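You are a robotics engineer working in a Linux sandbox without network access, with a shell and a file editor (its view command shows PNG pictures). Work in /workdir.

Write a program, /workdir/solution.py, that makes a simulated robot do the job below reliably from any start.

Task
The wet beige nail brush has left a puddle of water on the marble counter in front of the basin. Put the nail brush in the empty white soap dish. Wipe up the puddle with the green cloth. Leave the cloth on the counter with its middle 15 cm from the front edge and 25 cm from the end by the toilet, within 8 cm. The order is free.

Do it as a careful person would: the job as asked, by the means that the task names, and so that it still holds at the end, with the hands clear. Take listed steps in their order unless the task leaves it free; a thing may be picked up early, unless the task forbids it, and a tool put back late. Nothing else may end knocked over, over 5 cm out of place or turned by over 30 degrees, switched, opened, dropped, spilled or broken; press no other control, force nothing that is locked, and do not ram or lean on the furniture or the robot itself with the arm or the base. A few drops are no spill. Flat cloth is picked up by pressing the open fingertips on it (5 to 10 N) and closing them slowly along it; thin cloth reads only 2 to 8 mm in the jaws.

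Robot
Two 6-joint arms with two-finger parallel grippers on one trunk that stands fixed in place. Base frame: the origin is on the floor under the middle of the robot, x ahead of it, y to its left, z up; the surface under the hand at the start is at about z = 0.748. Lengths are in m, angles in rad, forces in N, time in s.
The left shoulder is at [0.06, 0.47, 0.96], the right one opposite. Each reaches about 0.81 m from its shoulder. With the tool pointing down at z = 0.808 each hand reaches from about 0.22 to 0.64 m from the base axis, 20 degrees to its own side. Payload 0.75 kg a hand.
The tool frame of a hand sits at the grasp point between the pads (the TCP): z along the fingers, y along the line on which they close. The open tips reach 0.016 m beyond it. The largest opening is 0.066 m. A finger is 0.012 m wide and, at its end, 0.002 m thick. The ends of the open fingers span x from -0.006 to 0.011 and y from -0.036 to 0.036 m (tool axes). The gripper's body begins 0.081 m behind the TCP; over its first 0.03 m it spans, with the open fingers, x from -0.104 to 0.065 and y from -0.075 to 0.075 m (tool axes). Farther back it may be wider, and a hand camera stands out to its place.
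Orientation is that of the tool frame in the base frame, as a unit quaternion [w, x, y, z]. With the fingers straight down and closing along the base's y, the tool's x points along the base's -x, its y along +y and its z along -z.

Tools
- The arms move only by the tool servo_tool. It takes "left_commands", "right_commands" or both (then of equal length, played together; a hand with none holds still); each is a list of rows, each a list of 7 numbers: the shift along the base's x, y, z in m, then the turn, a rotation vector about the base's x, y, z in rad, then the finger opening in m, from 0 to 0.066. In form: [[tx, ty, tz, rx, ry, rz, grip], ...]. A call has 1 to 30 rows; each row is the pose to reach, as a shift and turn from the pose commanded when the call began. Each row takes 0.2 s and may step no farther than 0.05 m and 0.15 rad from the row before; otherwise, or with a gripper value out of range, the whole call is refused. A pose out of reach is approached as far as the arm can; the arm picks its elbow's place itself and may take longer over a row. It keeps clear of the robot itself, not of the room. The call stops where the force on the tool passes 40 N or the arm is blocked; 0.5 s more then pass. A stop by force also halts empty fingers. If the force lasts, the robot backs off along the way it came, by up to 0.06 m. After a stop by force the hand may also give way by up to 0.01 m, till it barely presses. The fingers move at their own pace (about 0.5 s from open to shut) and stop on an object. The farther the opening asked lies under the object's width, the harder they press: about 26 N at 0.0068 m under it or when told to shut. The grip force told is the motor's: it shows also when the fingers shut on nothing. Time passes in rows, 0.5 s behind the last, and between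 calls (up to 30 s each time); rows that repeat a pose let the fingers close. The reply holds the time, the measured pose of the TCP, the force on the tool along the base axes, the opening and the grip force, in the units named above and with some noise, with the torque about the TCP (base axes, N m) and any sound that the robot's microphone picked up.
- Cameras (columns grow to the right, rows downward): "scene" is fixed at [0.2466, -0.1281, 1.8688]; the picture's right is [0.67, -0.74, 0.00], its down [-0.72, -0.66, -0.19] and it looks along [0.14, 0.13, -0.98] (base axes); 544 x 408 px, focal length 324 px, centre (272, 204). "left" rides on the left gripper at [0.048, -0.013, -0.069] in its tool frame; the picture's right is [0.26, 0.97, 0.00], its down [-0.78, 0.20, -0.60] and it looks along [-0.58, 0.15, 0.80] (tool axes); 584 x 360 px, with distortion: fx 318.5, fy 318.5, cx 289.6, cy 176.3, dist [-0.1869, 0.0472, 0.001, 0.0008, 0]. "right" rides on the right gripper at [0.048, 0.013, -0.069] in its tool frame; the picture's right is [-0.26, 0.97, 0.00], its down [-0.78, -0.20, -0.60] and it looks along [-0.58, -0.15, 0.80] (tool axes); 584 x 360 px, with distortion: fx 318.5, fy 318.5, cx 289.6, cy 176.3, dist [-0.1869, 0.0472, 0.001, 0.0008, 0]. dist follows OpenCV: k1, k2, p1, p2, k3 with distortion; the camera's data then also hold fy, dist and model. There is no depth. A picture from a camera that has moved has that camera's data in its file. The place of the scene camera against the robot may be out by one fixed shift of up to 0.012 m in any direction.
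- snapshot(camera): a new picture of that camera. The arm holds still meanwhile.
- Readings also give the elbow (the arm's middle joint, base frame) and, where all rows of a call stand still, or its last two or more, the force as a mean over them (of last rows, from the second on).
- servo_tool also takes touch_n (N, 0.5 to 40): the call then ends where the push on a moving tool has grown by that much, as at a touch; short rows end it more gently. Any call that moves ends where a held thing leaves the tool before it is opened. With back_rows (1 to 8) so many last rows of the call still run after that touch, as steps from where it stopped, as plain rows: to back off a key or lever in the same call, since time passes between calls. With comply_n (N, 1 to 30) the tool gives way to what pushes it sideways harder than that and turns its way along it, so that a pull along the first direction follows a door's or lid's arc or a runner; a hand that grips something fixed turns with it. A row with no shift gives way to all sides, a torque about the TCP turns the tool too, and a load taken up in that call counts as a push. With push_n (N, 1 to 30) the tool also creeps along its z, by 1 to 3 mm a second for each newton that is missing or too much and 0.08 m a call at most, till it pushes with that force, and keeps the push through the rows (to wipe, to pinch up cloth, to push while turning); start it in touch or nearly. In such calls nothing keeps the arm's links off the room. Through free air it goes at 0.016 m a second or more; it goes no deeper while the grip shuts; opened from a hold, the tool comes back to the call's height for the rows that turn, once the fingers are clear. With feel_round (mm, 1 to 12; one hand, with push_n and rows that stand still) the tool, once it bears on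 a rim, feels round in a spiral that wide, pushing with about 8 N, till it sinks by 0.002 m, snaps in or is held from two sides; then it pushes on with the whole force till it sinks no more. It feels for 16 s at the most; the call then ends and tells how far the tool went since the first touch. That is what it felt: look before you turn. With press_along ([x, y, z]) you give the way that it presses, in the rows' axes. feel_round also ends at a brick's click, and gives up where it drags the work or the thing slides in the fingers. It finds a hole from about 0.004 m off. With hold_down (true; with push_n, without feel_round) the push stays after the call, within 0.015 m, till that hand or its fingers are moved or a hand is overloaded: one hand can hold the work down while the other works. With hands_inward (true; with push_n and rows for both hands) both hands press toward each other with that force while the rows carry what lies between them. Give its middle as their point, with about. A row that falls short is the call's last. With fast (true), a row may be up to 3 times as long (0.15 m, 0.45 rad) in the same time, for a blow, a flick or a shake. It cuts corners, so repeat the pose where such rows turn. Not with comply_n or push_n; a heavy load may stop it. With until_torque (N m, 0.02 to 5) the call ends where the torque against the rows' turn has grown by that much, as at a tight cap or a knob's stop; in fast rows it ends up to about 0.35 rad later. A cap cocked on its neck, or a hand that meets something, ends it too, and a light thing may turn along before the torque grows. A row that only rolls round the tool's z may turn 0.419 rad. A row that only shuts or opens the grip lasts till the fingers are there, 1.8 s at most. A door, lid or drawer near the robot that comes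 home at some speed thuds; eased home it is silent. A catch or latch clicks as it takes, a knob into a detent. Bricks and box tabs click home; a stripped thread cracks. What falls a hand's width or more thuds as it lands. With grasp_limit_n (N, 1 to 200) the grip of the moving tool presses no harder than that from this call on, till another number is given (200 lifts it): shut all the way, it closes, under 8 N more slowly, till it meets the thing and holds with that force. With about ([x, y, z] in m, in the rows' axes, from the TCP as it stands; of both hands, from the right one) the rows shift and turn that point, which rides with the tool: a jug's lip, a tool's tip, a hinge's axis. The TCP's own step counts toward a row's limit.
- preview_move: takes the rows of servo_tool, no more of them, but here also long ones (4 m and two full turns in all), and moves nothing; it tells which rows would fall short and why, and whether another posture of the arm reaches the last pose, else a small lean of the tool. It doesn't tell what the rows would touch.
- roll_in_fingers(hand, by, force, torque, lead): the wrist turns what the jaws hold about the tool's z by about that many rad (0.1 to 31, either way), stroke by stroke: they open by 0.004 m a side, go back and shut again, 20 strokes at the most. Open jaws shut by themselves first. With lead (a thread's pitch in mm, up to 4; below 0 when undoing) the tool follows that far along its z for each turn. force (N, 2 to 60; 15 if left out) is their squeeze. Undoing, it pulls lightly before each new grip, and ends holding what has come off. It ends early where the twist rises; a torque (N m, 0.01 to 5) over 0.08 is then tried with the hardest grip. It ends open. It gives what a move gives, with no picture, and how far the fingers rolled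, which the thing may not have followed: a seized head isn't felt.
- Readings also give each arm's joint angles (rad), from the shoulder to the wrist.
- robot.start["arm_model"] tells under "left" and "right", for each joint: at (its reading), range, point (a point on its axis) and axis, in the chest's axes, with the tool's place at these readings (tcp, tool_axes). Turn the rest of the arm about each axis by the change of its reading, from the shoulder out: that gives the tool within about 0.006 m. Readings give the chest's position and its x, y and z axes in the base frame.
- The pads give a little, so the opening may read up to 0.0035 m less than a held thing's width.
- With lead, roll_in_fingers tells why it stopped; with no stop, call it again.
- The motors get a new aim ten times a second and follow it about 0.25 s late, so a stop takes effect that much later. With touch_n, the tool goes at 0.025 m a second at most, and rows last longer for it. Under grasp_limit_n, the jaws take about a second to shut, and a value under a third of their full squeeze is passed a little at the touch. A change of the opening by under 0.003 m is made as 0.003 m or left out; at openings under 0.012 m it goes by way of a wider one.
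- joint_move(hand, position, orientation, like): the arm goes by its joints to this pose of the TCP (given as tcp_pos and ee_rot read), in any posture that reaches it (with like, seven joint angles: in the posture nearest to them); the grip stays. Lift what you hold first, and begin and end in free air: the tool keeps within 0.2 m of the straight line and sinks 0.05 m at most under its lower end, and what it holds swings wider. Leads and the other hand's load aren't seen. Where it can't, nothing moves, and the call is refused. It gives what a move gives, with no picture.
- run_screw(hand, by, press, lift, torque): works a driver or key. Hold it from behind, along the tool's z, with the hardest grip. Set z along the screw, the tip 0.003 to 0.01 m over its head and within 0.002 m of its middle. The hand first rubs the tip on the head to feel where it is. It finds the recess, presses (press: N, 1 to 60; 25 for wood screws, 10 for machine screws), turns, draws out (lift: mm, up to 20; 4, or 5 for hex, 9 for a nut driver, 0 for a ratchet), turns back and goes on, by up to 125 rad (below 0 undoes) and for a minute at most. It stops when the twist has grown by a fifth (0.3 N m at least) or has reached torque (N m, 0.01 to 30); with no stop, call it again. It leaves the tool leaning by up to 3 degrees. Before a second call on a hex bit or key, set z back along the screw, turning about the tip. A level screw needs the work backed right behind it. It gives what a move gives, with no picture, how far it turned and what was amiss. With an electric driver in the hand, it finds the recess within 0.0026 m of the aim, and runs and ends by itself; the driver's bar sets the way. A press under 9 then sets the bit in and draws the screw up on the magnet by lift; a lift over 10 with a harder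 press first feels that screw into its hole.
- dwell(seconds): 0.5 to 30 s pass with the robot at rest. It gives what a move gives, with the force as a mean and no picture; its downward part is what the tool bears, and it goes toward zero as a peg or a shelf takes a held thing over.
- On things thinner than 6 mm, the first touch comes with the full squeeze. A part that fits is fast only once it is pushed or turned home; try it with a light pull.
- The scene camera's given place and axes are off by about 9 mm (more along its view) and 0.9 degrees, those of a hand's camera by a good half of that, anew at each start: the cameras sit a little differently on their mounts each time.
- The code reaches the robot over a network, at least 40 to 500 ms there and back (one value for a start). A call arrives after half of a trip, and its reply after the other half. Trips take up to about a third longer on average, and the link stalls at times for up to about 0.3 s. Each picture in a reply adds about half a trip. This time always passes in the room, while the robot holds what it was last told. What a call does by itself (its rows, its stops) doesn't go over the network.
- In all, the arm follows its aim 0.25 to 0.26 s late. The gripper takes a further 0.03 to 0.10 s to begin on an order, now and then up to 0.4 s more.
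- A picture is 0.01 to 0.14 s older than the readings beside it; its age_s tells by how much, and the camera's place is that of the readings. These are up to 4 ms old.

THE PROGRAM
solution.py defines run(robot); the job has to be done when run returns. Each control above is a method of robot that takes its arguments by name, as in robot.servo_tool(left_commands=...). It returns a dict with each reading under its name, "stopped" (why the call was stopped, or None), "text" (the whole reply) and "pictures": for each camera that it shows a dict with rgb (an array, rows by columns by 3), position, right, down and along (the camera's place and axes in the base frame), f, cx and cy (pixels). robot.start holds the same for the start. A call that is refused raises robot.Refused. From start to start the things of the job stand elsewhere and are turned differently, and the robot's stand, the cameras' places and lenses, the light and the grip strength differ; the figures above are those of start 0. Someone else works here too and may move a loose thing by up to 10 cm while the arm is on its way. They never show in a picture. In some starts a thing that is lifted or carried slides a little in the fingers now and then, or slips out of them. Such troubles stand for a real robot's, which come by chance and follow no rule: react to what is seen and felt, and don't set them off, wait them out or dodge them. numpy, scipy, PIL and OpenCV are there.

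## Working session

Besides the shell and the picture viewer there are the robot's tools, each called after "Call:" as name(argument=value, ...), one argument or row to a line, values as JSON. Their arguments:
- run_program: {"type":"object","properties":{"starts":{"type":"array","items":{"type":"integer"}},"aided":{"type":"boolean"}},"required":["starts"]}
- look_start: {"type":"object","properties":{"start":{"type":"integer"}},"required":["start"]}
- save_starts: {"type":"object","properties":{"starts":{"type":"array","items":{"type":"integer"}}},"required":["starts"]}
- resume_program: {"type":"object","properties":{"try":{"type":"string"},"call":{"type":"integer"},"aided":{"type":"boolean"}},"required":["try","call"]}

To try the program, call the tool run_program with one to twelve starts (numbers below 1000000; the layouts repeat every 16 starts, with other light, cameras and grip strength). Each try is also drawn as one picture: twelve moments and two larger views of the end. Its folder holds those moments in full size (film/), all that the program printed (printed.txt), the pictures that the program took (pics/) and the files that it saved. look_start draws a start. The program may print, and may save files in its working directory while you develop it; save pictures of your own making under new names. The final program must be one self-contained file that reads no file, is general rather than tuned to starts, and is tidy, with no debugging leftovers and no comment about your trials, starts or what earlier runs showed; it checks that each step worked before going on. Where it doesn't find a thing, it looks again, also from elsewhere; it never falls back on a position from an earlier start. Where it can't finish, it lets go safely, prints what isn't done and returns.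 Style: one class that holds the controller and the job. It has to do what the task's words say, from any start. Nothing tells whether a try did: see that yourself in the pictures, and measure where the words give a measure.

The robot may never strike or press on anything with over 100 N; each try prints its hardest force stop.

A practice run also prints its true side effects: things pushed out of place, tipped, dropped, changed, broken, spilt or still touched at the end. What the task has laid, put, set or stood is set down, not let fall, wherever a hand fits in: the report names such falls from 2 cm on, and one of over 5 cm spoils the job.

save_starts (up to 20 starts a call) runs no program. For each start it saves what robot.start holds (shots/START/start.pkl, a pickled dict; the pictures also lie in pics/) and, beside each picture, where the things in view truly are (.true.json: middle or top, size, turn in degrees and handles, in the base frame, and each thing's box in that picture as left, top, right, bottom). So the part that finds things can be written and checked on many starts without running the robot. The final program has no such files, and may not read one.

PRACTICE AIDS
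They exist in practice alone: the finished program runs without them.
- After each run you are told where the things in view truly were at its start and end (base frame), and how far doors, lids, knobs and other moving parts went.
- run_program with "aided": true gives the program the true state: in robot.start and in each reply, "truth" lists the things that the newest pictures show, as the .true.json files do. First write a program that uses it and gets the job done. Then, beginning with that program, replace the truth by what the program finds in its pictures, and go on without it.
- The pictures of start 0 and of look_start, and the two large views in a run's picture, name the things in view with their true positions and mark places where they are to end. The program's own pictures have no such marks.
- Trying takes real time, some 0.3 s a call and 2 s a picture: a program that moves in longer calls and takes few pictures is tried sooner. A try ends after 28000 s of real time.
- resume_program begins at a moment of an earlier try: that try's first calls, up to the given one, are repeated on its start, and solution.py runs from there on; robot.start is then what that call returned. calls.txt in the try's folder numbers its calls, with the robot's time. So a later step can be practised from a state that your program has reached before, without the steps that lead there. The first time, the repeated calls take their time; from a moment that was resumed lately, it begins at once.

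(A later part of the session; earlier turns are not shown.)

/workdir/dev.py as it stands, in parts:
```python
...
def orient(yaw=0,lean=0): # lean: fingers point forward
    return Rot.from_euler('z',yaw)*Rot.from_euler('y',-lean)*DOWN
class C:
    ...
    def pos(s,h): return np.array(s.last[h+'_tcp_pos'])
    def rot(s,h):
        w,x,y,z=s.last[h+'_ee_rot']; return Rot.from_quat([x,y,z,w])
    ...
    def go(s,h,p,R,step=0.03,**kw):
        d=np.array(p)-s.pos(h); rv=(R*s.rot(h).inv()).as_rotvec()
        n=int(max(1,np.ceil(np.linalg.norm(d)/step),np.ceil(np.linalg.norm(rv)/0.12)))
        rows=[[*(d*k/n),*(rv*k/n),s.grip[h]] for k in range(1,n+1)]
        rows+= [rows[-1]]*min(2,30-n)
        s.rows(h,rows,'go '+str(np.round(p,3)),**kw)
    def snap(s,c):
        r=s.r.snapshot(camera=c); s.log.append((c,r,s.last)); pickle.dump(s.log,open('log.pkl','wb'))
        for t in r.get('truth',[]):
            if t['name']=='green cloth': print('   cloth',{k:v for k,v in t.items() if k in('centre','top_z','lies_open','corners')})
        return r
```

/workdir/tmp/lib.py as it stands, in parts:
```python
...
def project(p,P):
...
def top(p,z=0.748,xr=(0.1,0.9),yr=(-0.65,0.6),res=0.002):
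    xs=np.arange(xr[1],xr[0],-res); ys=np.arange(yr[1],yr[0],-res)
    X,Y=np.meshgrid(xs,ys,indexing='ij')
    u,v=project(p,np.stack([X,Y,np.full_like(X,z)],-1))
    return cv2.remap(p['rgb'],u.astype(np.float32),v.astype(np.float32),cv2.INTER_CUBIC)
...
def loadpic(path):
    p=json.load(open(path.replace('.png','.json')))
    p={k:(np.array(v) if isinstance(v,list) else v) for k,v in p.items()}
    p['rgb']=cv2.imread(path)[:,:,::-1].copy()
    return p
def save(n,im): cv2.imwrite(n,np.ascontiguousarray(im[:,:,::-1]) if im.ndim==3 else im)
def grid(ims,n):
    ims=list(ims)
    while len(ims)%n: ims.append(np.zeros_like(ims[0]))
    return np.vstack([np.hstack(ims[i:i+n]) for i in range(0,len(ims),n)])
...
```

View /workdir/tmp/v.png

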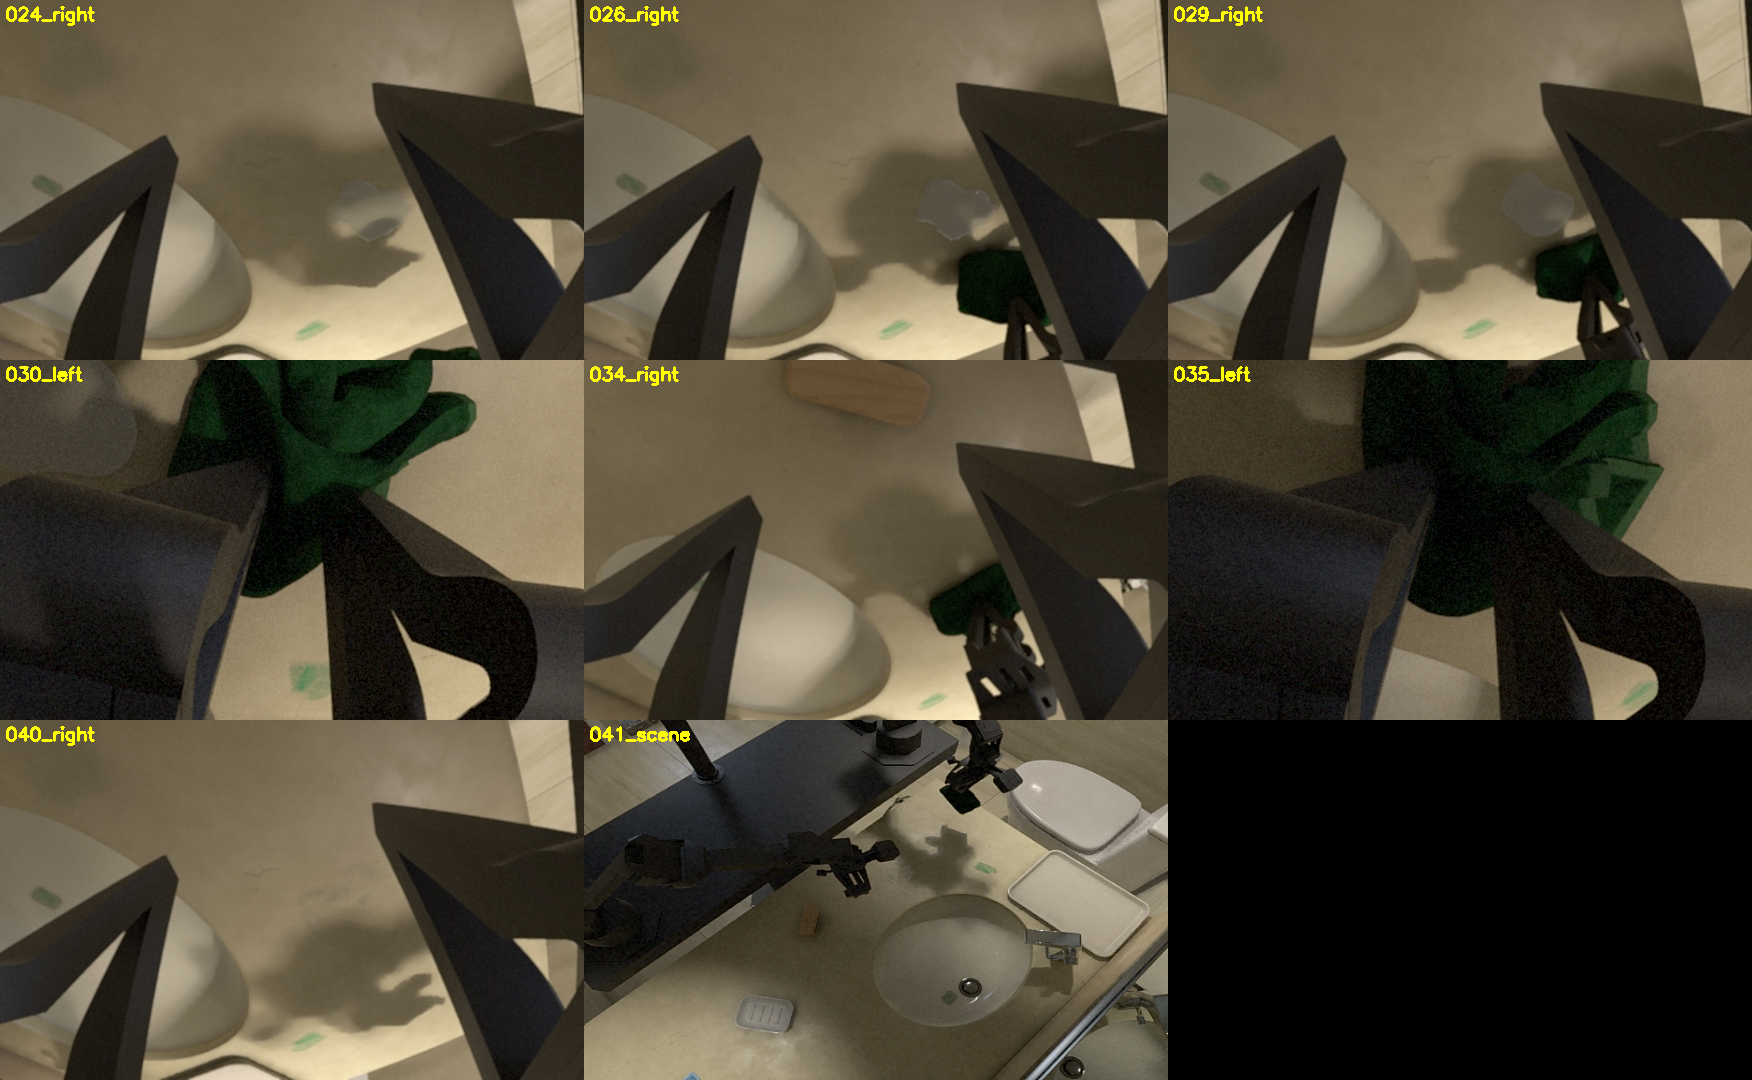

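```bash
cd /workdir/tmp; cat > m6.py <<'E'
from lib import *
ims=[]
for f in ['004_start1/pics/024_right','004_start1/pics/026_right','004_start1/pics/040_right','004_start1/pics/041_scene']:
    p=loadpic('../runs/'+f+'.png')
    im=top(p,xr=(0.22,0.52),yr=(0.0,0.3),res=0.0007).astype(np.float32)
    g=cv2.GaussianBlur(im,(0,0),2.5)+2
    c=np.log(g[...,2]/(0.5*g[...,0]+0.5*g[...,1])); c=c-np.median(c)
    ims.append((np.clip(im/np.percentile(im,97)*230,0,255).astype(np.uint8),np.repeat(np.clip(128+c*600,0,255).astype(np.uint8)[...,None],3,2)))
save('v.png',grid([i[0] for i in ims]+[i[1] for i in ims],4))
E
python3 m6.py
```

```text
(no output)
```

View /workdir/tmp/v.png

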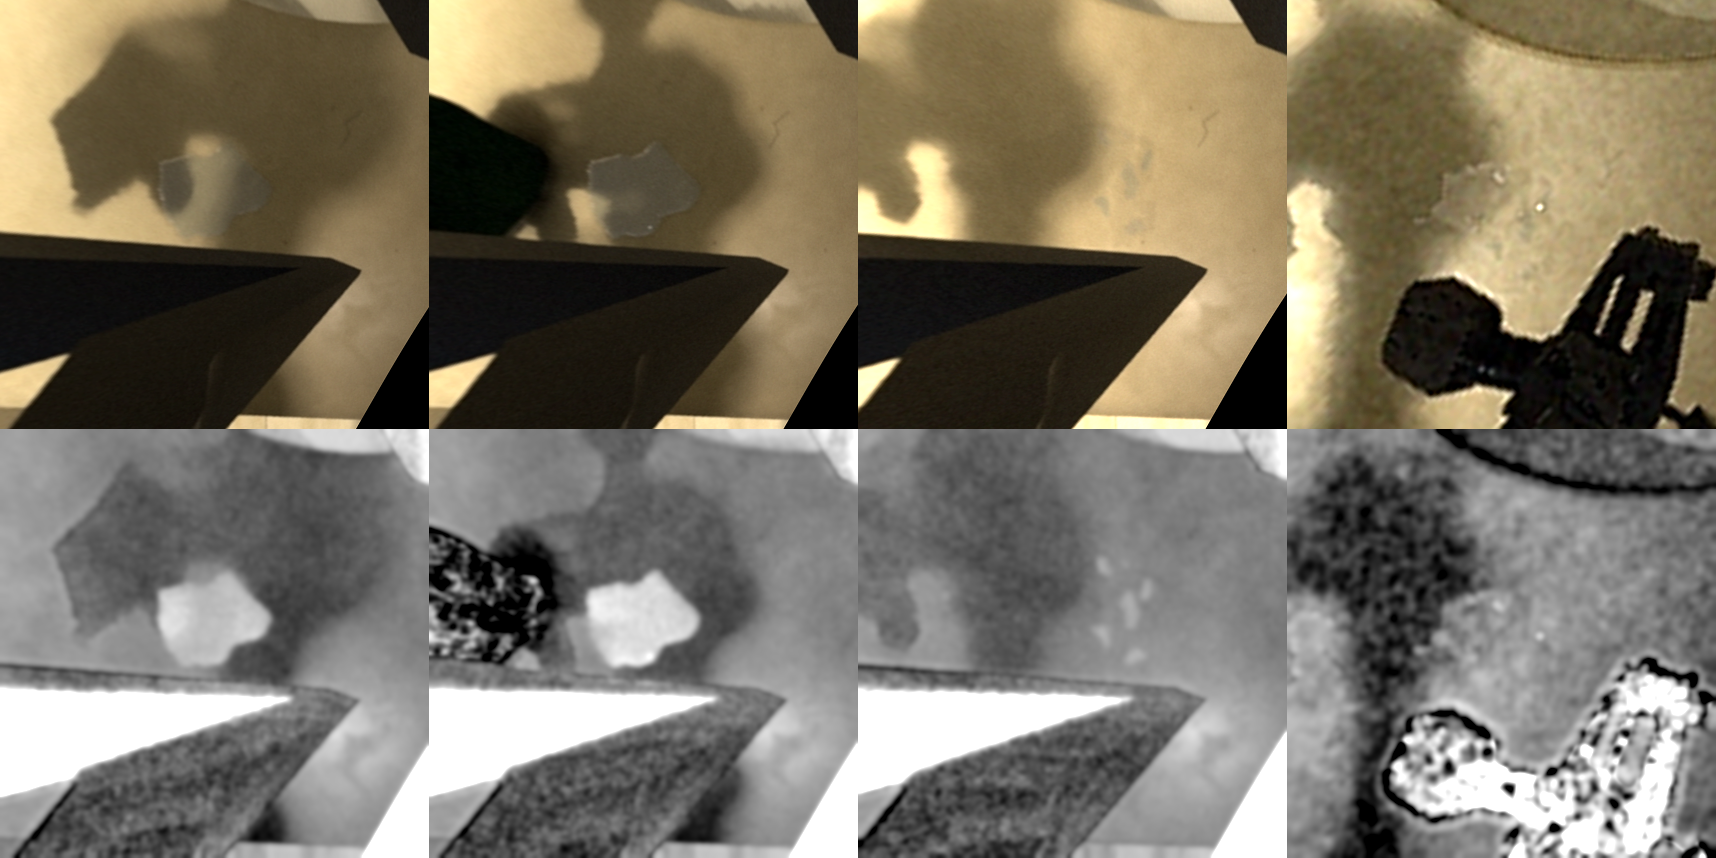

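```bash
cd /workdir/tmp; ls ../runs/004_start1/film; cat > m7.py <<'E'
from lib import *
import glob
ims=[]
for f in ['../runs/003_start1/pics/000_scene.png','../runs/003_start1/pics/018_scene.png','../runs/004_start1/pics/041_scene.png']:
    p=loadpic(f); u,v=project(p,np.array([0.366,0.172,0.748])); u,v=int(u),int(v)
    im=p['rgb'][v-45:v+45,u-45:u+45].astype(float); im=np.clip(im/np.percentile(im,97)*230,0,255).astype(np.uint8)
    ims.append(cv2.resize(im,None,fx=6,fy=6,interpolation=cv2.INTER_CUBIC))
save('v.png',grid(ims,3))
E
python3 m7.py
```

```text
00_0s.png
01_7s.png
02_13s.png
03_19s.png
04_25s.png
05_31s.png
06_31s.png
07_38s.png
08_43s.png
09_49s.png
10_52s.png
11_52s.png
```

View /workdir/tmp/v.png

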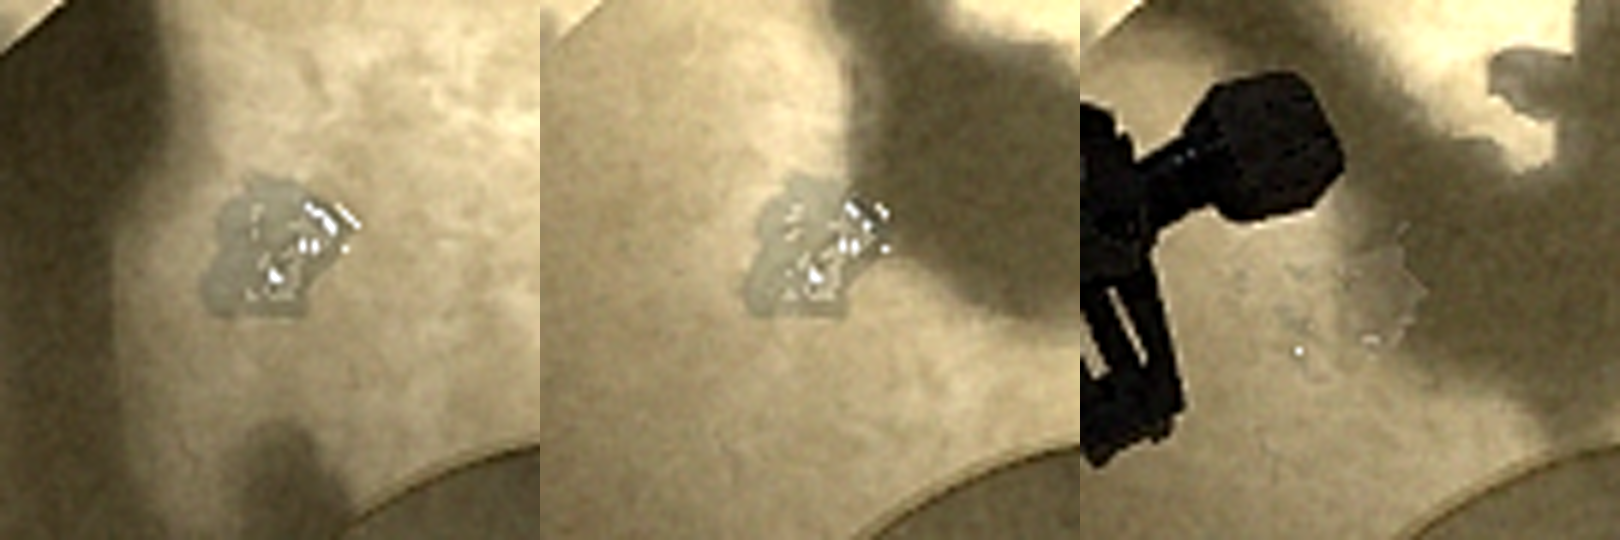

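```bash
cd /workdir; (cat dev.py; cat <<'E'
def run(robot):
    c=C(robot)
    c.go('right',[0.33,-0.3,0.93],orient(0.5))
    def ok(p,R):
        p0=c.pos('right'); R0=c.rot('right'); rv=(R*R0.inv()).as_rotvec()
        rows=[[*(np.array([p[0],p[1],0.93])-p0),*rv,.066],[*(np.array(p)-p0),*rv,.066]]
        return robot.preview_move(right_commands=[list(map(float,r)) for r in rows])['text']
    for yaw in (0,45,90,135,180,-45,-90):
        for x in (0.19,0.21,0.23,0.25,0.27):
            t=ok([x,-0.25,0.775],orient(np.radians(yaw))); print(yaw,x,t[:170])
            if 'every' in t: break
    for z in (0.8,0.84,0.86,0.88,0.9):
        print('over slab',z,ok([0.12,-0.15,z],orient(0))[:170])
E
) > solution.py
```

```text
(no output)
```

Call:
run_program(
  starts=[13],
)

```text
start 13: the program ran to its end; ended at 12 s after 30 calls; force stops 0; side effects: none; picture: runs/005_start13/film.png
truly, at the start (base frame, m): nail brush middle [0.236, -0.161, 0.765], turned -51.0 degrees; soap dish top [0.276, -0.432, 0.758], turned -145.0 degrees; green cloth middle [0.638, 0.372, 0.76], its own corners [[0.647, 0.46, 0.752], [0.696, 0.417, 0.754], [0.662, 0.467, 0.752], [0.618, 0.401, 0.757]], 21% lying open; counter front strip top [0.285, -0.2, 0.748], turned -90.0 degrees; tap lever middle [0.798, 0.197, 0.844], turned to -0.0 degrees (shut 0.0, open 40.0); soap dish middle [0.276, -0.432, 0.76], turned -145.0 degrees; tap temperature dial middle [0.817, 0.196, 0.836], turned to 0.0 degrees (shut 0.0, open 90.0); white tray middle [0.73, 0.4, 0.756], turned -88.0 degrees
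truly, at the end (base frame, m): nail brush middle [0.236, -0.161, 0.765], turned -51.0 degrees; soap dish top [0.276, -0.432, 0.758], turned -145.0 degrees; green cloth middle [0.638, 0.372, 0.76], its own corners [[0.647, 0.46, 0.752], [0.696, 0.417, 0.754], [0.662, 0.467, 0.752], [0.618, 0.401, 0.757]], 21% lying open; counter front strip top [0.285, -0.2, 0.748], turned -90.0 degrees; soap dish middle [0.276, -0.432, 0.76], turned -145.0 degrees; tap lever middle [0.798, 0.197, 0.844], turned to -0.0 degrees (shut 0.0, open 40.0); tap temperature dial middle [0.817, 0.196, 0.836], turned to 0.0 degrees (shut 0.0, open 90.0); white tray middle [0.73, 0.4, 0.756], turned -88.0 degrees
truly, parts that move: tap lever turns from 0 (shut) to 40 (open) degrees: -0 at the start, -0 to -0 on the way, -0 at the end; tap temperature dial turns from 0 (shut) to 90 (open) degrees: 0 at the start, 0 to 0 on the way, 0 at the end
row 2 (row 2: the arm would meet the robot's body; short by 0.029 m and 0.0 rad; no clear posture reaches the last pose from here; it does wi
90 0.25 every row is in reach
135 0.19 right hand would fall short: row 2 (row 2: the arm would meet the robot's body; short by 0.066 m and 0.0 rad; no clear posture reaches the last pose from here)
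135 0.21 right hand would fall short: row 2 (row 2: the arm would meet the robot's body; short by 0.051 m and 0.0 rad; no clear posture reaches the last pose from here; it does wi
135 0.23 right hand would fall short: row 2 (row 2: the arm would meet the robot's body; short by 0.013 m and 0.0 rad; no clear posture reaches the last pose from here; it does wi
135 0.25 every row is in reach
180 0.19 right hand would fall short: row 2 (row 2: the arm would meet the robot's body; short by 0.042 m and 0.0 rad; no clear posture reaches the last pose from here; it does wi
180 0.21 every row is in reach
-45 0.19 right hand would fall short: row 2 (row 2: the arm would meet the robot's body; short by 0.069 m and 0.0 rad; no clear posture reaches the last pose from here)
-45 0.21 right hand would fall short: row 2 (row 2: the arm would meet the robot's body; short by 0.065 m and 0.0 rad; no clear posture reaches the last pose from here)
-45 0.23 right hand would fall short: row 2 (row 2: the arm would meet the robot's body; short by 0.02 m and 0.0 rad; no clear posture reaches the last pose from here; it does wit
-45 0.25 every row is in reach
-90 0.19 right hand would fall short: row 2 (row 2: the arm would meet the robot's body; short by 0.067 m and 0.0 rad; no clear posture reaches the last pose from here)
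-90 0.21 right hand would fall short: row 2 (row 2: the arm would meet the robot's body; short by 0.067 m and 0.0 rad; no clear posture reaches the last pose from here)
-90 0.23 right hand would fall short: row 2 (row 2: the arm would meet the robot's body; short by 0.023 m and 0.0 rad; no clear posture reaches the last pose from here; it does wi
-90 0.25 every row is in reach
over slab 0.8 right hand would fall short: row 2 (row 2: the arm would meet the robot's body; short by 0.044 m and 0.0 rad; no clear posture reaches the last pose from here)
over slab 0.84 right hand would fall short: row 2 (row 2: the arm would meet the robot's body; short by 0.004 m and 0.0 rad; no clear posture reaches the last pose from here)
over slab 0.86 every row is in reach
over slab 0.88 every row is in reach
over slab 0.9 every row is in reach
```

```bash
cd /workdir; cat runs/005*/printed.txt | cut -c1-175 | head -20
```

```text
go [ 0.33 -0.3   0.93] right at [ 0.3305 -0.2989  0.9287] F [12.7, 9.4, -0.6] gap 0.0659 0.1 None [] 1.9 2.5
0 0.19 right hand would fall short: row 2 (row 2: the arm would meet the robot's body; short by 0.051 m and 0.0 rad; no clear posture reaches the last pose from here)
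0 0.21 every row is in reach
45 0.19 right hand would fall short: row 2 (row 2: the arm would meet the robot's body; short by 0.069 m and 0.0 rad; no clear posture reaches the last pose from here)
45 0.21 right hand would fall short: row 2 (row 2: the arm would meet the robot's body; short by 0.067 m and 0.0 rad; no clear posture reaches the last pose from here)
45 0.23 right hand would fall short: row 2 (row 2: the arm would meet the robot's body; short by 0.022 m and 0.0 rad; no clear posture reaches the last pose from here; it does
45 0.25 every row is in reach
90 0.19 right hand would fall short: row 2 (row 2: the arm would meet the robot's body; short by 0.069 m and 0.0 rad; no clear posture reaches the last pose from here)
90 0.21 right hand would fall short: row 2 (row 2: the arm would meet the robot's body; short by 0.069 m and 0.0 rad; no clear posture reaches the last pose from here)
90 0.23 right hand would fall short: row 2 (row 2: the arm would meet the robot's body; short by 0.029 m and 0.0 rad; no clear posture reaches the last pose from here; it does
90 0.25 every row is in reach
135 0.19 right hand would fall short: row 2 (row 2: the arm would meet the robot's body; short by 0.066 m and 0.0 rad; no clear posture reaches the last pose from here)
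135 0.21 right hand would fall short: row 2 (row 2: the arm would meet the robot's body; short by 0.051 m and 0.0 rad; no clear posture reaches the last pose from here; it doe
135 0.23 right hand would fall short: row 2 (row 2: the arm would meet the robot's body; short by 0.013 m and 0.0 rad; no clear posture reaches the last pose from here; it doe
135 0.25 every row is in reach
180 0.19 right hand would fall short: row 2 (row 2: the arm would meet the robot's body; short by 0.042 m and 0.0 rad; no clear posture reaches the last pose from here; it doe
180 0.21 every row is in reach
-45 0.19 right hand would fall short: row 2 (row 2: the arm would meet the robot's body; short by 0.069 m and 0.0 rad; no clear posture reaches the last pose from here)
-45 0.21 right hand would fall short: row 2 (row 2: the arm would meet the robot's body; short by 0.065 m and 0.0 rad; no clear posture reaches the last pose from here)
-45 0.23 right hand would fall short: row 2 (row 2: the arm would meet the robot's body; short by 0.02 m and 0.0 rad; no clear posture reaches the last pose from here; it does
```

```bash
cd /workdir; (cat dev.py; cat <<'E'
def lean_to(p,yaw,h='right'):
    sh=np.array([0.06,-0.47 if h=='right' else 0.47]); d=np.array(p[:2])-sh; r=np.linalg.norm(d); u=d/r
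    a=np.clip((r-0.55)/0.2,0,0.6)
    return Rot.from_rotvec(a*np.array([u[1],-u[0],0]))*orient(yaw)
def run(robot):
    c=C(robot)
    T={t['name']:t for t in robot.start['truth'] if 'centre' in t}
    def look(n,tag):
        r=c.snap(n); c.log[-1]=(n,r,c.last,tag); pickle.dump((T,c.log),open('log.pkl','wb'))
    c.go('left',[0.3,0.5,1.0],orient(),step=0.045)
    c.go('right',[0.3,-0.62,1.0],orient(),step=0.045)
    look('scene','survey')
    if 'soap dish' not in T: T.update({t['name']:t for t in c.log[-1][1]['truth'] if 'centre' in t})
    rng=np.random.default_rng(int(T['nail brush']['centre'][0]*1000))
    for name in('soap dish','nail brush'):
        b=np.array(T[name]['centre']); b[2]=T[name]['foot_top_z'][1]; yaw=np.radians((T[name]['yaw']+70)%180-70)
        f=np.array([np.cos(yaw),np.sin(yaw),0])
        for back,z in ((0.05,0.10),(0.02,0.05)):
            p=b-back*f+[0,0,z]
            if back>0.03: p[:2]+=rng.normal(0,0.012,2)
            c.go('right',p,lean_to(p,yaw),step=0.045); robot.dwell(seconds=0.5); look('right',name)
    c.go('right',c.pos('right')+[0,0,0.05],c.rot('right'))
    p=b+[0,0,0]; p[1]-=0.09 ; p[0]=max(p[0],0.27); p[2]=0.86
    if np.linalg.norm(p[:2]-T['soap dish']['centre'][:2])<0.13: p[1]+=0.18; p[0]=0.27
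    c.go('right',p,lean_to(p,0)); p[2]=0.79; c.go('right',p,lean_to(p,0))
    c.rows('right',[[0,0,0,0,0,0,.066]]*14,'TOUCH',push_n=3); look('right','touch')
    p[2]=0.92; c.go('right',p,lean_to(p,0))
    c.go('right',[0.3,-0.3,0.95],orient(),step=0.045)
    c.go('left',[0.38,0.36,0.95],orient(2.6),step=0.045); look('left','corner')
    c.go('left',[0.30,0.30,0.90],orient(-0.8),step=0.045); look('left','puddle')
    c.go('left',[0.45,0.36,0.95],orient(0,0.1),step=0.045); look('left','cloth')
E
) | sed "s/; pickle.dump(s.log,open('log.pkl','wb'))//; s/if t\['name'\]=='green cloth': print.*/pass/" > solution.py
```

```text
(no output)
```

Call:
run_program(
  starts=[16,18,21,24,27,29],
  aided=true,
)

```text
start 16: the program ran to its end; ended at 41 s after 28 calls; force stops 0; side effects: none; picture: runs/006_start16/film.png
truly, at the start (base frame, m): nail brush middle [0.248, -0.259, 0.765], turned -167.0 degrees; soap dish top [0.382, -0.428, 0.758], turned -174.0 degrees; green cloth middle [0.688, 0.322, 0.76], its own corners [[0.697, 0.41, 0.752], [0.746, 0.367, 0.754], [0.712, 0.417, 0.752], [0.668, 0.351, 0.757]], 21% lying open; counter front strip top [0.335, -0.25, 0.748], turned -90.0 degrees; soap dish middle [0.382, -0.428, 0.76], turned -174.0 degrees
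truly, at the end (base frame, m): nail brush middle [0.248, -0.259, 0.765], turned -167.0 degrees; soap dish top [0.382, -0.428, 0.758], turned -174.0 degrees; green cloth middle [0.688, 0.322, 0.76], its own corners [[0.697, 0.41, 0.752], [0.746, 0.367, 0.754], [0.712, 0.417, 0.752], [0.668, 0.351, 0.757]], 21% lying open; counter front strip top [0.335, -0.25, 0.748], turned -90.0 degrees; soap dish middle [0.382, -0.428, 0.76], turned -174.0 degrees; white tray middle [0.78, 0.35, 0.756], turned -88.0 degrees
truly, parts that move: top vanity drawer slides from 0 (shut) to 575 (open) mm: 0 at the start, 0 to 0 on the way, 0 at the end; second vanity drawer slides from 0 (shut) to 575 (open) mm: 0 at the start, 0 to 0 on the way, 0 at the end
go [0.3 0.5 1. ] left at [0.3056 0.4978 1.0018] F [12.4, 0.8, 1.5] gap 0.0661 0.0 None [] 1.7 2.6
go [ 0.3  -0.62  1.  ] right at [ 0.3016 -0.6188  1.0072] F [-9.1, 7.8, -7.1] gap 0.0661 0.0 None [] 1.9 5.5
go [ 0.337 -0.414  0.872] right at [ 0.3345 -0.4139  0.8726] F [-0.9, -1.6, 6.7] gap 0.0661 0.1 None [] 1.5 7.8
go [ 0.362 -0.43   0.822] right at [ 0.3553 -0.4309  0.8203] F [-12.2, -0.2, 4.1] gap 0.0661 0.1 None [] 0.9 10.3
go [ 0.189 -0.267  0.882] right at [ 0.1905 -0.2743  0.8756] F [-0.1, -2.7, -10.4] gap 0.0661 0.1 None [] 1.4 13.6
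go [ 0.229 -0.263  0.832] right at [ 0.227  -0.2643  0.8398] F [-8.1, -8.4, 3.8] gap 0.0661 0.1 None [] 1.2 16.1
go [ 0.227 -0.264  0.89 ] right at [ 0.229  -0.2646  0.8795] F [-0.1, 0.8, -9.7] gap 0.0661 0.0 None [] 1.1 18.6
go [ 0.27  -0.349  0.86 ] right at [ 0.2739 -0.3425  0.8654] F [9.0, 5.9, 0.1] gap 0.0661 0.0 None [] 1.2 20.4
go [ 0.27  -0.349  0.79 ] right at [ 0.2718 -0.3476  0.7961] F [2.6, 3.0, 7.0] gap 0.0661 0.0 None [] 1.1 21.9
TOUCH right at [ 0.272  -0.3477  0.7845] F [3.2, 3.0, 7.4] gap 0.0661 0.1 None [] 2.3 25.3
go [ 0.27  -0.349  0.92 ] right at [ 0.2668 -0.3541  0.9106] F [-0.4, 0.9, -10.4] gap 0.0661 0.1 None [] 1.5 27.3
go [ 0.3  -0.3   0.95] right at [ 0.2996 -0.2987  0.9534] F [-8.8, -7.9, -4.6] gap 0.0661 0.1 None [] 1.0 28.7
go [0.38 0.36 0.95] left at [0.3721 0.3639 0.9521] F [-9.4, 4.3, 0.0] gap 0.0661 0.1 None [] 3.6 34.0
go [0.3 0.3 0.9] left at [0.3729 0.3605 0.9513] F [-2.2, 0.2, 2.9] gap 0.0661 0.0 None ['left hand out of reach, approached as far as the arm can: row 2 (row 2: joint 6 at its end (1 is at the shoulder); short by 0.005 m and 0.105 rad)'] 0.7 35.1
go [0.45 0.36 0.95] left at [0.4482 0.361  0.9468] F [-9.9, 2.4, -0.1] gap 0.0661 0.0 None [] 3.5 40.7

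start 18: the program ran to its end; ended at 51 s after 28 calls; force stops 0; side effects: none; picture: runs/006_start18/film.png
truly, at the start (base frame, m): nail brush middle [0.341, 0.023, 0.765], turned 164.0 degrees; soap dish top [0.385, -0.219, 0.758], turned 85.0 degrees; green cloth middle [0.638, 0.372, 0.76], its own corners [[0.647, 0.46, 0.752], [0.696, 0.417, 0.754], [0.662, 0.467, 0.752], [0.618, 0.401, 0.757]], 21% lying open; counter front strip top [0.285, -0.2, 0.748], turned -90.0 degrees; soap dish middle [0.385, -0.219, 0.76], turned 85.0 degrees; white tray middle [0.73, 0.4, 0.756], turned -88.0 degrees
truly, at the end (base frame, m): nail brush middle [0.341, 0.023, 0.765], turned 164.0 degrees; soap dish top [0.385, -0.219, 0.758], turned 85.0 degrees; green cloth middle [0.638, 0.372, 0.76], its own corners [[0.647, 0.46, 0.752], [0.696, 0.417, 0.754], [0.662, 0.467, 0.752], [0.618, 0.401, 0.757]], 21% lying open; counter front strip top [0.285, -0.2, 0.748], turned -90.0 degrees; soap dish middle [0.385, -0.219, 0.76], turned 85.0 degrees; white tray middle [0.73, 0.4, 0.756], turned -88.0 degrees; tap lever middle [0.798, 0.197, 0.844], turned to -0.0 degrees (shut 0.0, open 40.0); tap temperature dial middle [0.817, 0.196, 0.836], turned to 0.0 degrees (shut 0.0, open 90.0)
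truly, parts that move: pop-up drain stopper slides from 0 (shut) to 10 (open) mm: -0 at the start, -0 to -0 on the way, -0 at the end; tap lever turns from 0 (shut) to 40 (open) degrees: -0 at the start, -0 to -0 on the way, -0 at the end; tap temperature dial turns from 0 (shut) to 90 (open) degrees: 0 at the start, 0 to 0 on the way, 0 at the end
go [0.3 0.5 1. ] left at [0.3009 0.4973 1.0006] F [13.0, 0.9, 4.7] gap 0.066 0.1 None [] 1.6 2.0
go [ 0.3  -0.62  1.  ] right at [ 0.2962 -0.6177  1.0084] F [-8.6, 7.2, -3.9] gap 0.066 0.1 None [] 2.7 5.8
go [ 0.399 -0.283  0.872] right at [ 0.3971 -0.2915  0.8729] F [-10.7, -6.4, 1.8] gap 0.066 0.1 None [] 2.8 9.9
go [ 0.383 -0.239  0.822] right at [ 0.3843 -0.2382  0.8202] F [-9.6, -8.3, 3.7] gap 0.066 0.1 None [] 1.3 13.1
go [0.28  0.035 0.882] right at [0.2852 0.0385 0.8778] F [-10.2, -22.9, -2.4] gap 0.066 0.1 None [] 3.4 18.8
go [0.322 0.029 0.832] right at [0.3173 0.0281 0.8264] F [5.3, 12.8, 2.5] gap 0.066 0.1 None [] 1.4 22.0
go [0.317 0.028 0.876] right at [0.3183 0.0266 0.8584] F [-1.5, -0.4, -7.8] gap 0.066 0.1 None [] 1.2 25.1
go [ 0.341 -0.067  0.86 ] right at [ 0.3413 -0.0662  0.8693] F [11.9, 17.9, -2.7] gap 0.066 0.1 None [] 1.5 27.1
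go [ 0.341 -0.067  0.79 ] right at [ 0.344  -0.0658  0.8094] F [2.6, 2.9, 5.6] gap 0.066 0.0 None [] 1.3 28.9
TOUCH right at [ 0.3444 -0.0649  0.7789] F [0.8, 0.9, 5.5] gap 0.066 0.1 None [] 2.9 32.4
go [ 0.341 -0.067  0.92 ] right at [ 0.3392 -0.0698  0.898 ] F [1.2, 1.3, -8.0] gap 0.066 0.1 None [] 1.7 34.9
go [ 0.3  -0.3   0.95] right at [ 0.304  -0.2944  0.9666] F [10.4, 9.1, -0.8] gap 0.066 0.1 None [] 1.6 37.3
go [0.38 0.36 0.95] left at [0.3759 0.3649 0.9526] F [-11.3, 5.1, -2.7] gap 0.066 0.0 None [] 3.7 42.8
go [0.3 0.3 0.9] left at [0.3774 0.3615 0.9527] F [-2.2, 1.4, 2.9] gap 0.066 0.0 None ['left hand out of reach, approached as far as the arm can: row 2 (row 2: joint 6 at its end (1 is at the shoulder); short by 0.005 m and 0.105 rad)'] 0.9 44.2
go [0.45 0.36 0.95] left at [0.4457 0.3596 0.9446] F [-15.5, 3.4, -2.4] gap 0.066 0.1 None [] 3.8 50.3

start 21: the program ran to its end; ended at 44 s after 28 calls; force stops 0; side effects: none; picture: runs/006_start21/film.png
truly, at the start (base frame, m): nail brush middle [0.344, -0.006, 0.765], turned -170.0 degrees; soap dish top [0.408, -0.257, 0.758], turned -155.0 degrees; green cloth middle [0.638, 0.372, 0.76], its own corners [[0.647, 0.46, 0.752], [0.696, 0.417, 0.754], [0.662, 0.467, 0.752], [0.618, 0.401, 0.757]], 21% lying open; counter front strip top [0.285, -0.2, 0.748], turned -90.0 degrees; soap dish middle [0.408, -0.257, 0.76], turned -155.0 degrees
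truly, at the end (base frame, m): nail brush middle [0.344, -0.006, 0.765], turned -170.0 degrees; soap dish top [0.408, -0.257, 0.758], turned -155.0 degrees; green cloth middle [0.638, 0.372, 0.76], its own corners [[0.647, 0.46, 0.752], [0.696, 0.417, 0.754], [0.662, 0.467, 0.752], [0.618, 0.401, 0.757]], 21% lying open; counter front strip top [0.285, -0.2, 0.748], turned -90.0 degrees; soap dish middle [0.408, -0.257, 0.76], turned -155.0 degrees; white tray middle [0.73, 0.4, 0.756], turned -88.0 degrees; tap lever middle [0.798, 0.197, 0.844], turned to -0.0 degrees (shut 0.0, open 40.0); tap temperature dial middle [0.817, 0.196, 0.836], turned to 0.0 degrees (shut 0.0, open 90.0)
truly, parts that move: pop-up drain stopper slides from 0 (shut) to 10 (open) mm: -0 at the start, -0 to -0 on the way, -0 at the end; tap lever turns from 0 (shut) to 40 (open) degrees: -0 at the start, -0 to -0 on the way, -0 at the end; tap temperature dial turns from 0 (shut) to 90 (open) degrees: 0 at the start, 0 to 0 on the way, 0 at the end
go [0.3 0.5 1. ] left at [0.3028 0.4969 1.0002] F [12.2, -0.7, 2.4] gap 0.0659 0.1 None [] 1.5 2.0
go [ 0.3  -0.62  1.  ] right at [ 0.2983 -0.6162  1.009 ] F [-9.4, 6.5, -7.2] gap 0.0659 0.2 None [] 2.3 5.6
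go [ 0.351 -0.28   0.872] right at [ 0.3485 -0.2877  0.8703] F [-10.5, -8.3, 0.3] gap 0.0659 0.0 None [] 1.9 8.6
go [ 0.39  -0.265  0.822] right at [ 0.3889 -0.263   0.8224] F [-11.6, -6.3, 3.2] gap 0.0659 0.0 None [] 1.1 11.3
go [ 0.289 -0.038  0.882] right at [ 0.293  -0.0406  0.8781] F [-7.7, -18.5, -2.2] gap 0.0659 0.1 None [] 1.6 14.8
go [ 0.324 -0.009  0.832] right at [ 0.3213 -0.0096  0.8311] F [-11.2, -17.3, 1.4] gap 0.0659 0.1 None [] 1.0 17.6
go [ 0.321 -0.01   0.881] right at [ 0.3209 -0.0112  0.8586] F [-0.7, 0.2, -8.0] gap 0.0659 0.0 None [] 1.0 20.3
go [ 0.344 -0.096  0.86 ] right at [ 0.3438 -0.0925  0.8695] F [12.7, 17.4, -2.1] gap 0.0659 0.0 None [] 1.1 21.9
go [ 0.344 -0.096  0.79 ] right at [ 0.3482 -0.0936  0.8102] F [3.4, 3.9, 5.3] gap 0.0659 0.1 None [] 1.1 23.5
TOUCH right at [ 0.3488 -0.0934  0.7817] F [1.0, 1.3, 4.8] gap 0.0659 0.2 None [] 2.8 26.9
go [ 0.344 -0.096  0.92 ] right at [ 0.3432 -0.0991  0.8988] F [-1.6, -2.4, -9.2] gap 0.0659 0.3 None [] 1.3 29.1
go [ 0.3  -0.3   0.95] right at [ 0.3049 -0.2941  0.9667] F [10.5, 9.7, 1.1] gap 0.0659 0.0 None [] 1.4 31.1
go [0.38 0.36 0.95] left at [0.3776 0.3651 0.9507] F [-11.5, 4.8, -4.2] gap 0.0659 0.0 None [] 3.6 36.6
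go [0.3 0.3 0.9] left at [0.3776 0.3613 0.9506] F [5.1, -1.3, 5.5] gap 0.0659 0.1 None ['left hand out of reach, approached as far as the arm can: row 2 (row 2: joint 6 at its end (1 is at the shoulder); short by 0.005 m and 0.105 rad)'] 0.9 37.8
go [0.45 0.36 0.95] left at [0.4466 0.3595 0.9471] F [-14.9, 3.1, -3.6] gap 0.0659 0.0 None [] 4.0 43.6

start 24: the program crashed; ended at 4 s after 3 calls; force stops 0; side effects: none; picture: runs/006_start24/film.png
truly, at the start (base frame, m): nail brush middle [0.444, -0.028, 0.765], turned 93.0 degrees; soap dish top [0.43, -0.23, 0.758], turned 64.0 degrees; green cloth middle [0.688, 0.372, 0.76], its own corners [[0.697, 0.46, 0.752], [0.746, 0.417, 0.754], [0.712, 0.467, 0.752], [0.668, 0.401, 0.757]], 21% lying open; counter front strip top [0.335, -0.2, 0.748], turned -90.0 degrees; blue cloth middle [0.609, -0.734, 0.749], its own corners [[0.462, -0.879, 0.749], [0.743, -0.881, 0.749], [0.751, -0.598, 0.749], [0.469, -0.595, 0.749]], 100% lying open; white tray middle [0.78, 0.4, 0.756], turned -88.0 degrees; tap lever middle [0.848, 0.197, 0.844], turned to -0.0 degrees (shut 0.0, open 40.0)
truly, at the end (base frame, m): nail brush middle [0.444, -0.028, 0.765], turned 93.0 degrees; soap dish top [0.43, -0.23, 0.758], turned 64.0 degrees; green cloth middle [0.688, 0.372, 0.76], its own corners [[0.697, 0.46, 0.752], [0.746, 0.417, 0.754], [0.712, 0.467, 0.752], [0.668, 0.401, 0.757]], 21% lying open; counter front strip top [0.335, -0.2, 0.748], turned -90.0 degrees; blue cloth middle [0.609, -0.734, 0.749], its own corners [[0.462, -0.879, 0.749], [0.743, -0.881, 0.749], [0.751, -0.598, 0.749], [0.469, -0.595, 0.749]], 100% lying open; towel ring middle [0.156, 0.385, 0.604], turned to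 0.0 degrees (shut 0.0, open 100.0)
truly, parts that move: tap lever turns from 0 (shut) to 40 (open) degrees: -0 at the start, -0 to -0 on the way, -0 at the end; towel ring turns from 0 (shut) to 100 (open) degrees: 0 at the start, 0 to 0 on the way, 0 at the end
go [0.3 0.5 1. ] left at [0.305  0.4986 1.0022] F [11.8, 0.5, 3.5] gap 0.066 0.0 None [] 1.5 2.0
go [ 0.3  -0.62  1.  ] right at [ 0.3031 -0.6208  0.9994] F [12.5, -6.1, 1.1] gap 0.066 0.1 None [] 1.2 3.6
Traceback (most recent call last):
  File "solution.py", line 43, in run
    b=np.array(T[name]['centre']); b[2]=T[name]['foot_top_z'][1]; yaw=np.radians((T[name]['yaw']+70)%180-70)
               ~^^^^^^
KeyError: 'soap dish'

start 27: the program ran to its end; ended at 53 s after 28 calls; force stops 0; side effects: none; picture: runs/006_start27/film.png
truly, at the start (base frame, m): nail brush middle [0.295, 0.073, 0.765], turned 163.0 degrees; soap dish top [0.249, -0.108, 0.758], turned 6.0 degrees; green cloth middle [0.638, 0.372, 0.76], its own corners [[0.647, 0.46, 0.752], [0.696, 0.417, 0.754], [0.662, 0.467, 0.752], [0.618, 0.401, 0.757]], 21% lying open; counter front strip top [0.285, -0.2, 0.748], turned -90.0 degrees; soap dish middle [0.249, -0.108, 0.76], turned 6.0 degrees; white tray middle [0.73, 0.4, 0.756], turned -88.0 degrees
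truly, at the end (base frame, m): nail brush middle [0.295, 0.073, 0.765], turned 163.0 degrees; soap dish top [0.249, -0.108, 0.758], turned 6.0 degrees; green cloth middle [0.638, 0.372, 0.76], its own corners [[0.647, 0.46, 0.752], [0.696, 0.417, 0.754], [0.662, 0.467, 0.752], [0.618, 0.401, 0.757]], 21% lying open; counter front strip top [0.285, -0.2, 0.748], turned -90.0 degrees; soap dish middle [0.249, -0.108, 0.76], turned 6.0 degrees; white tray middle [0.73, 0.4, 0.756], turned -88.0 degrees; tap lever middle [0.798, 0.197, 0.844], turned to -0.0 degrees (shut 0.0, open 40.0); tap temperature dial middle [0.817, 0.196, 0.836], turned to 0.0 degrees (shut 0.0, open 90.0)
truly, parts that move: tap lever turns from 0 (shut) to 40 (open) degrees: -0 at the start, -0 to -0 on the way, -0 at the end; tap temperature dial turns from 0 (shut) to 90 (open) degrees: 0 at the start, 0 to 0 on the way, 0 at the end
go [0.3 0.5 1. ] left at [0.2986 0.4985 1.0007] F [12.8, -0.2, 4.9] gap 0.066 0.2 None [] 1.3 1.9
go [ 0.3  -0.62  1.  ] right at [ 0.2965 -0.6193  1.0078] F [-10.2, 7.5, -4.5] gap 0.066 0.2 None [] 2.9 5.9
go [ 0.196 -0.097  0.872] right at [ 0.1993 -0.1023  0.8709] F [-4.9, -14.6, -1.3] gap 0.066 0.0 None [] 2.7 10.3
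go [ 0.229 -0.11   0.822] right at [ 0.2271 -0.1059  0.8271] F [0.3, 2.3, 5.5] gap 0.066 0.0 None [] 1.2 13.7
go [0.262 0.093 0.882] right at [0.2624 0.0907 0.872 ] F [-8.4, -26.3, -1.2] gap 0.066 0.0 None [] 1.9 17.7
go [0.276 0.079 0.832] right at [0.2765 0.0808 0.8373] F [2.1, 5.5, 5.0] gap 0.066 0.1 None [] 1.3 20.9
go [0.276 0.081 0.887] right at [0.2739 0.0752 0.8564] F [-2.7, -5.2, -8.4] gap 0.066 0.1 None [] 1.3 24.3
go [0.27  0.163 0.86 ] right at [0.2737 0.1643 0.8844] F [-5.5, -18.2, 1.9] gap 0.066 0.0 None [] 1.7 26.5
go [0.27  0.163 0.79 ] right at [0.2711 0.1646 0.7951] F [2.1, 2.1, 5.2] gap 0.066 0.1 None [] 1.5 28.6
TOUCH right at [0.2744 0.1762 0.7708] F [-8.7, -29.6, 5.5] gap 0.066 0.0 None [] 2.6 32.2
go [0.27  0.163 0.92 ] right at [0.2678 0.1638 0.8892] F [-1.8, -3.3, -9.0] gap 0.066 0.1 None [] 1.9 34.9
go [ 0.3  -0.3   0.95] right at [ 0.3034 -0.2939  0.9822] F [8.2, 6.2, -0.9] gap 0.066 0.1 None [] 2.6 38.3
go [0.38 0.36 0.95] left at [0.3792 0.364  0.9502] F [-10.0, 3.3, -0.1] gap 0.066 0.0 None [] 4.3 43.9
go [0.3 0.3 0.9] left at [0.3798 0.3605 0.9502] F [4.1, -0.9, 4.8] gap 0.066 0.2 None ['left hand out of reach, approached as far as the arm can: row 2 (row 2: joint 6 at its end (1 is at the shoulder); short by 0.005 m and 0.087 rad)'] 1.0 45.7
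go [0.45 0.36 0.95] left at [0.4446 0.3592 0.9466] F [-10.7, 1.1, -0.6] gap 0.066 0.0 None [] 4.3 52.0

start 29: the program ran to its end; ended at 54 s after 28 calls; force stops 0; side effects: none; picture: runs/006_start29/film.png
truly, at the start (base frame, m): nail brush middle [0.236, -0.161, 0.765], turned -51.0 degrees; soap dish top [0.276, -0.432, 0.758], turned -145.0 degrees; green cloth middle [0.638, 0.372, 0.76], its own corners [[0.647, 0.46, 0.752], [0.696, 0.417, 0.754], [0.662, 0.467, 0.752], [0.618, 0.401, 0.757]], 21% lying open; counter front strip top [0.285, -0.2, 0.748], turned -90.0 degrees; white tray middle [0.73, 0.4, 0.756], turned -88.0 degrees; tap lever middle [0.798, 0.197, 0.844], turned to -0.0 degrees (shut 0.0, open 40.0); tap temperature dial middle [0.817, 0.196, 0.836], turned to 0.0 degrees (shut 0.0, open 90.0); soap dish middle [0.276, -0.432, 0.76], turned -145.0 degrees
truly, at the end (base frame, m): nail brush middle [0.236, -0.161, 0.765], turned -51.0 degrees; soap dish top [0.276, -0.432, 0.758], turned -145.0 degrees; green cloth middle [0.638, 0.372, 0.76], its own corners [[0.647, 0.46, 0.752], [0.696, 0.417, 0.754], [0.662, 0.467, 0.752], [0.618, 0.401, 0.757]], 21% lying open; counter front strip top [0.285, -0.2, 0.748], turned -90.0 degrees; soap dish middle [0.276, -0.432, 0.76], turned -145.0 degrees; white tray middle [0.73, 0.4, 0.756], turned -88.0 degrees; tap lever middle [0.798, 0.197, 0.844], turned to -0.0 degrees (shut 0.0, open 40.0); tap temperature dial middle [0.817, 0.196, 0.836], turned to 0.0 degrees (shut 0.0, open 90.0)
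truly, parts that move: tap lever turns from 0 (shut) to 40 (open) degrees: -0 at the start, -0 to -0 on the way, -0 at the end; tap temperature dial turns from 0 (shut) to 90 (open) degrees: 0 at the start, 0 to 0 on the way, 0 at the end
go [0.3 0.5 1. ] left at [0.3017 0.5004 1.0027] F [13.6, 0.0, 2.6] gap 0.066 0.0 None [] 1.6 2.3
go [ 0.3  -0.62  1.  ] right at [ 0.2955 -0.6175  1.0067] F [-9.7, 8.1, -5.1] gap 0.066 0.0 None [] 2.4 6.0
go [ 0.243 -0.442  0.872] right at [ 0.2481 -0.4431  0.8768] F [0.6, -1.9, 8.7] gap 0.066 0.0 None [] 2.1 9.1
go [ 0.26  -0.443  0.822] right at [ 0.2586 -0.4441  0.8204] F [1.4, -1.9, 7.6] gap 0.066 0.0 None [] 1.3 12.8
go [ 0.208 -0.096  0.882] right at [ 0.2072 -0.101   0.8787] F [-5.1, -15.9, -0.2] gap 0.066 0.0 None [] 3.1 18.7
go [ 0.223 -0.145  0.832] right at [ 0.223  -0.1419  0.8338] F [-0.2, 3.2, 6.6] gap 0.066 0.0 None [] 1.2 22.3
go [ 0.223 -0.142  0.884] right at [ 0.22   -0.1485  0.8699] F [-0.6, -0.2, -9.4] gap 0.066 0.2 None [] 1.2 26.0
go [ 0.27  -0.251  0.86 ] right at [ 0.272  -0.2461  0.8665] F [10.0, 11.9, -4.1] gap 0.066 0.1 None [] 1.8 28.9
go [ 0.27  -0.251  0.79 ] right at [ 0.2735 -0.2502  0.8005] F [2.7, 1.5, 6.3] gap 0.066 0.2 None [] 1.4 30.8
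TOUCH right at [ 0.2731 -0.2502  0.7834] F [0.9, 0.1, 7.2] gap 0.066 0.1 None [] 2.8 34.5
go [ 0.27  -0.251  0.92 ] right at [ 0.2672 -0.2547  0.9068] F [1.1, 0.5, -10.7] gap 0.066 0.2 None [] 1.6 37.3
go [ 0.3  -0.3   0.95] right at [ 0.2982 -0.2983  0.9499] F [0.5, 1.9, -9.0] gap 0.066 0.1 None [] 1.1 39.0
go [0.38 0.36 0.95] left at [0.3757 0.3625 0.9514] F [-11.7, 4.9, -1.8] gap 0.066 0.0 None [] 3.9 44.7
go [0.3 0.3 0.9] left at [0.3765 0.3586 0.9511] F [2.4, 0.0, 6.6] gap 0.066 0.1 None ['left hand out of reach, approached as far as the arm can: row 2 (row 2: joint 6 at its end (1 is at the shoulder); short by 0.005 m and 0.105 rad)'] 1.2 46.6
go [0.45 0.36 0.95] left at [0.4454 0.3594 0.9476] F [-14.0, 2.8, -2.6] gap 0.066 0.1 None [] 5.2 53.1
```

```bash
cd /workdir; (cat dev.py; cat <<'E'
def run(robot):
    import builtins
    c=C(robot); out=open('out.txt','w'); real=builtins.print
    builtins.print=lambda *a: real(*a,file=out)
    for h,p in (('right',[0.33,-0.3]),('right',[0.3,0.0]),('left',[0.3,0.3])):
        if h=='left': c.go('right',[0.3,-0.3,0.95],orient())
        c.go(h,[*p,0.88],orient()); c.go(h,[*p,0.795],orient())
        zs=[]
        for k in range(16):
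            c.rows(h,[[0,0,-0.004,0,0,0,.066]]); zs.append((round(c.pos(h)[2]*1000,1),c.last[h+'_ft_force'][2]))
            if c.last[h+'_ft_force'][2]>16: break
        print('STEPS',h,p,' '.join('%.1f/%.1f'%z for z in zs))
        c.go(h,[*p,0.88],orient()); c.go(h,[*p,0.795],orient())
        c.rows(h,[[0,0,-0.005*k,0,0,0,.066] for k in range(1,13)],'TOUCHN',touch_n=4)
        c.go(h,[*p,0.88],orient()); c.go(h,[*p,0.785],orient())
        c.rows(h,[[0,0,0,0,0,0,.066]]*20,'PUSH',push_n=6)
        c.go(h,[*p,0.9],orient())
    out.close(); builtins.print=real
E
) > solution.py; rm -rf runs/006_start24
```

```text
(no output)
```

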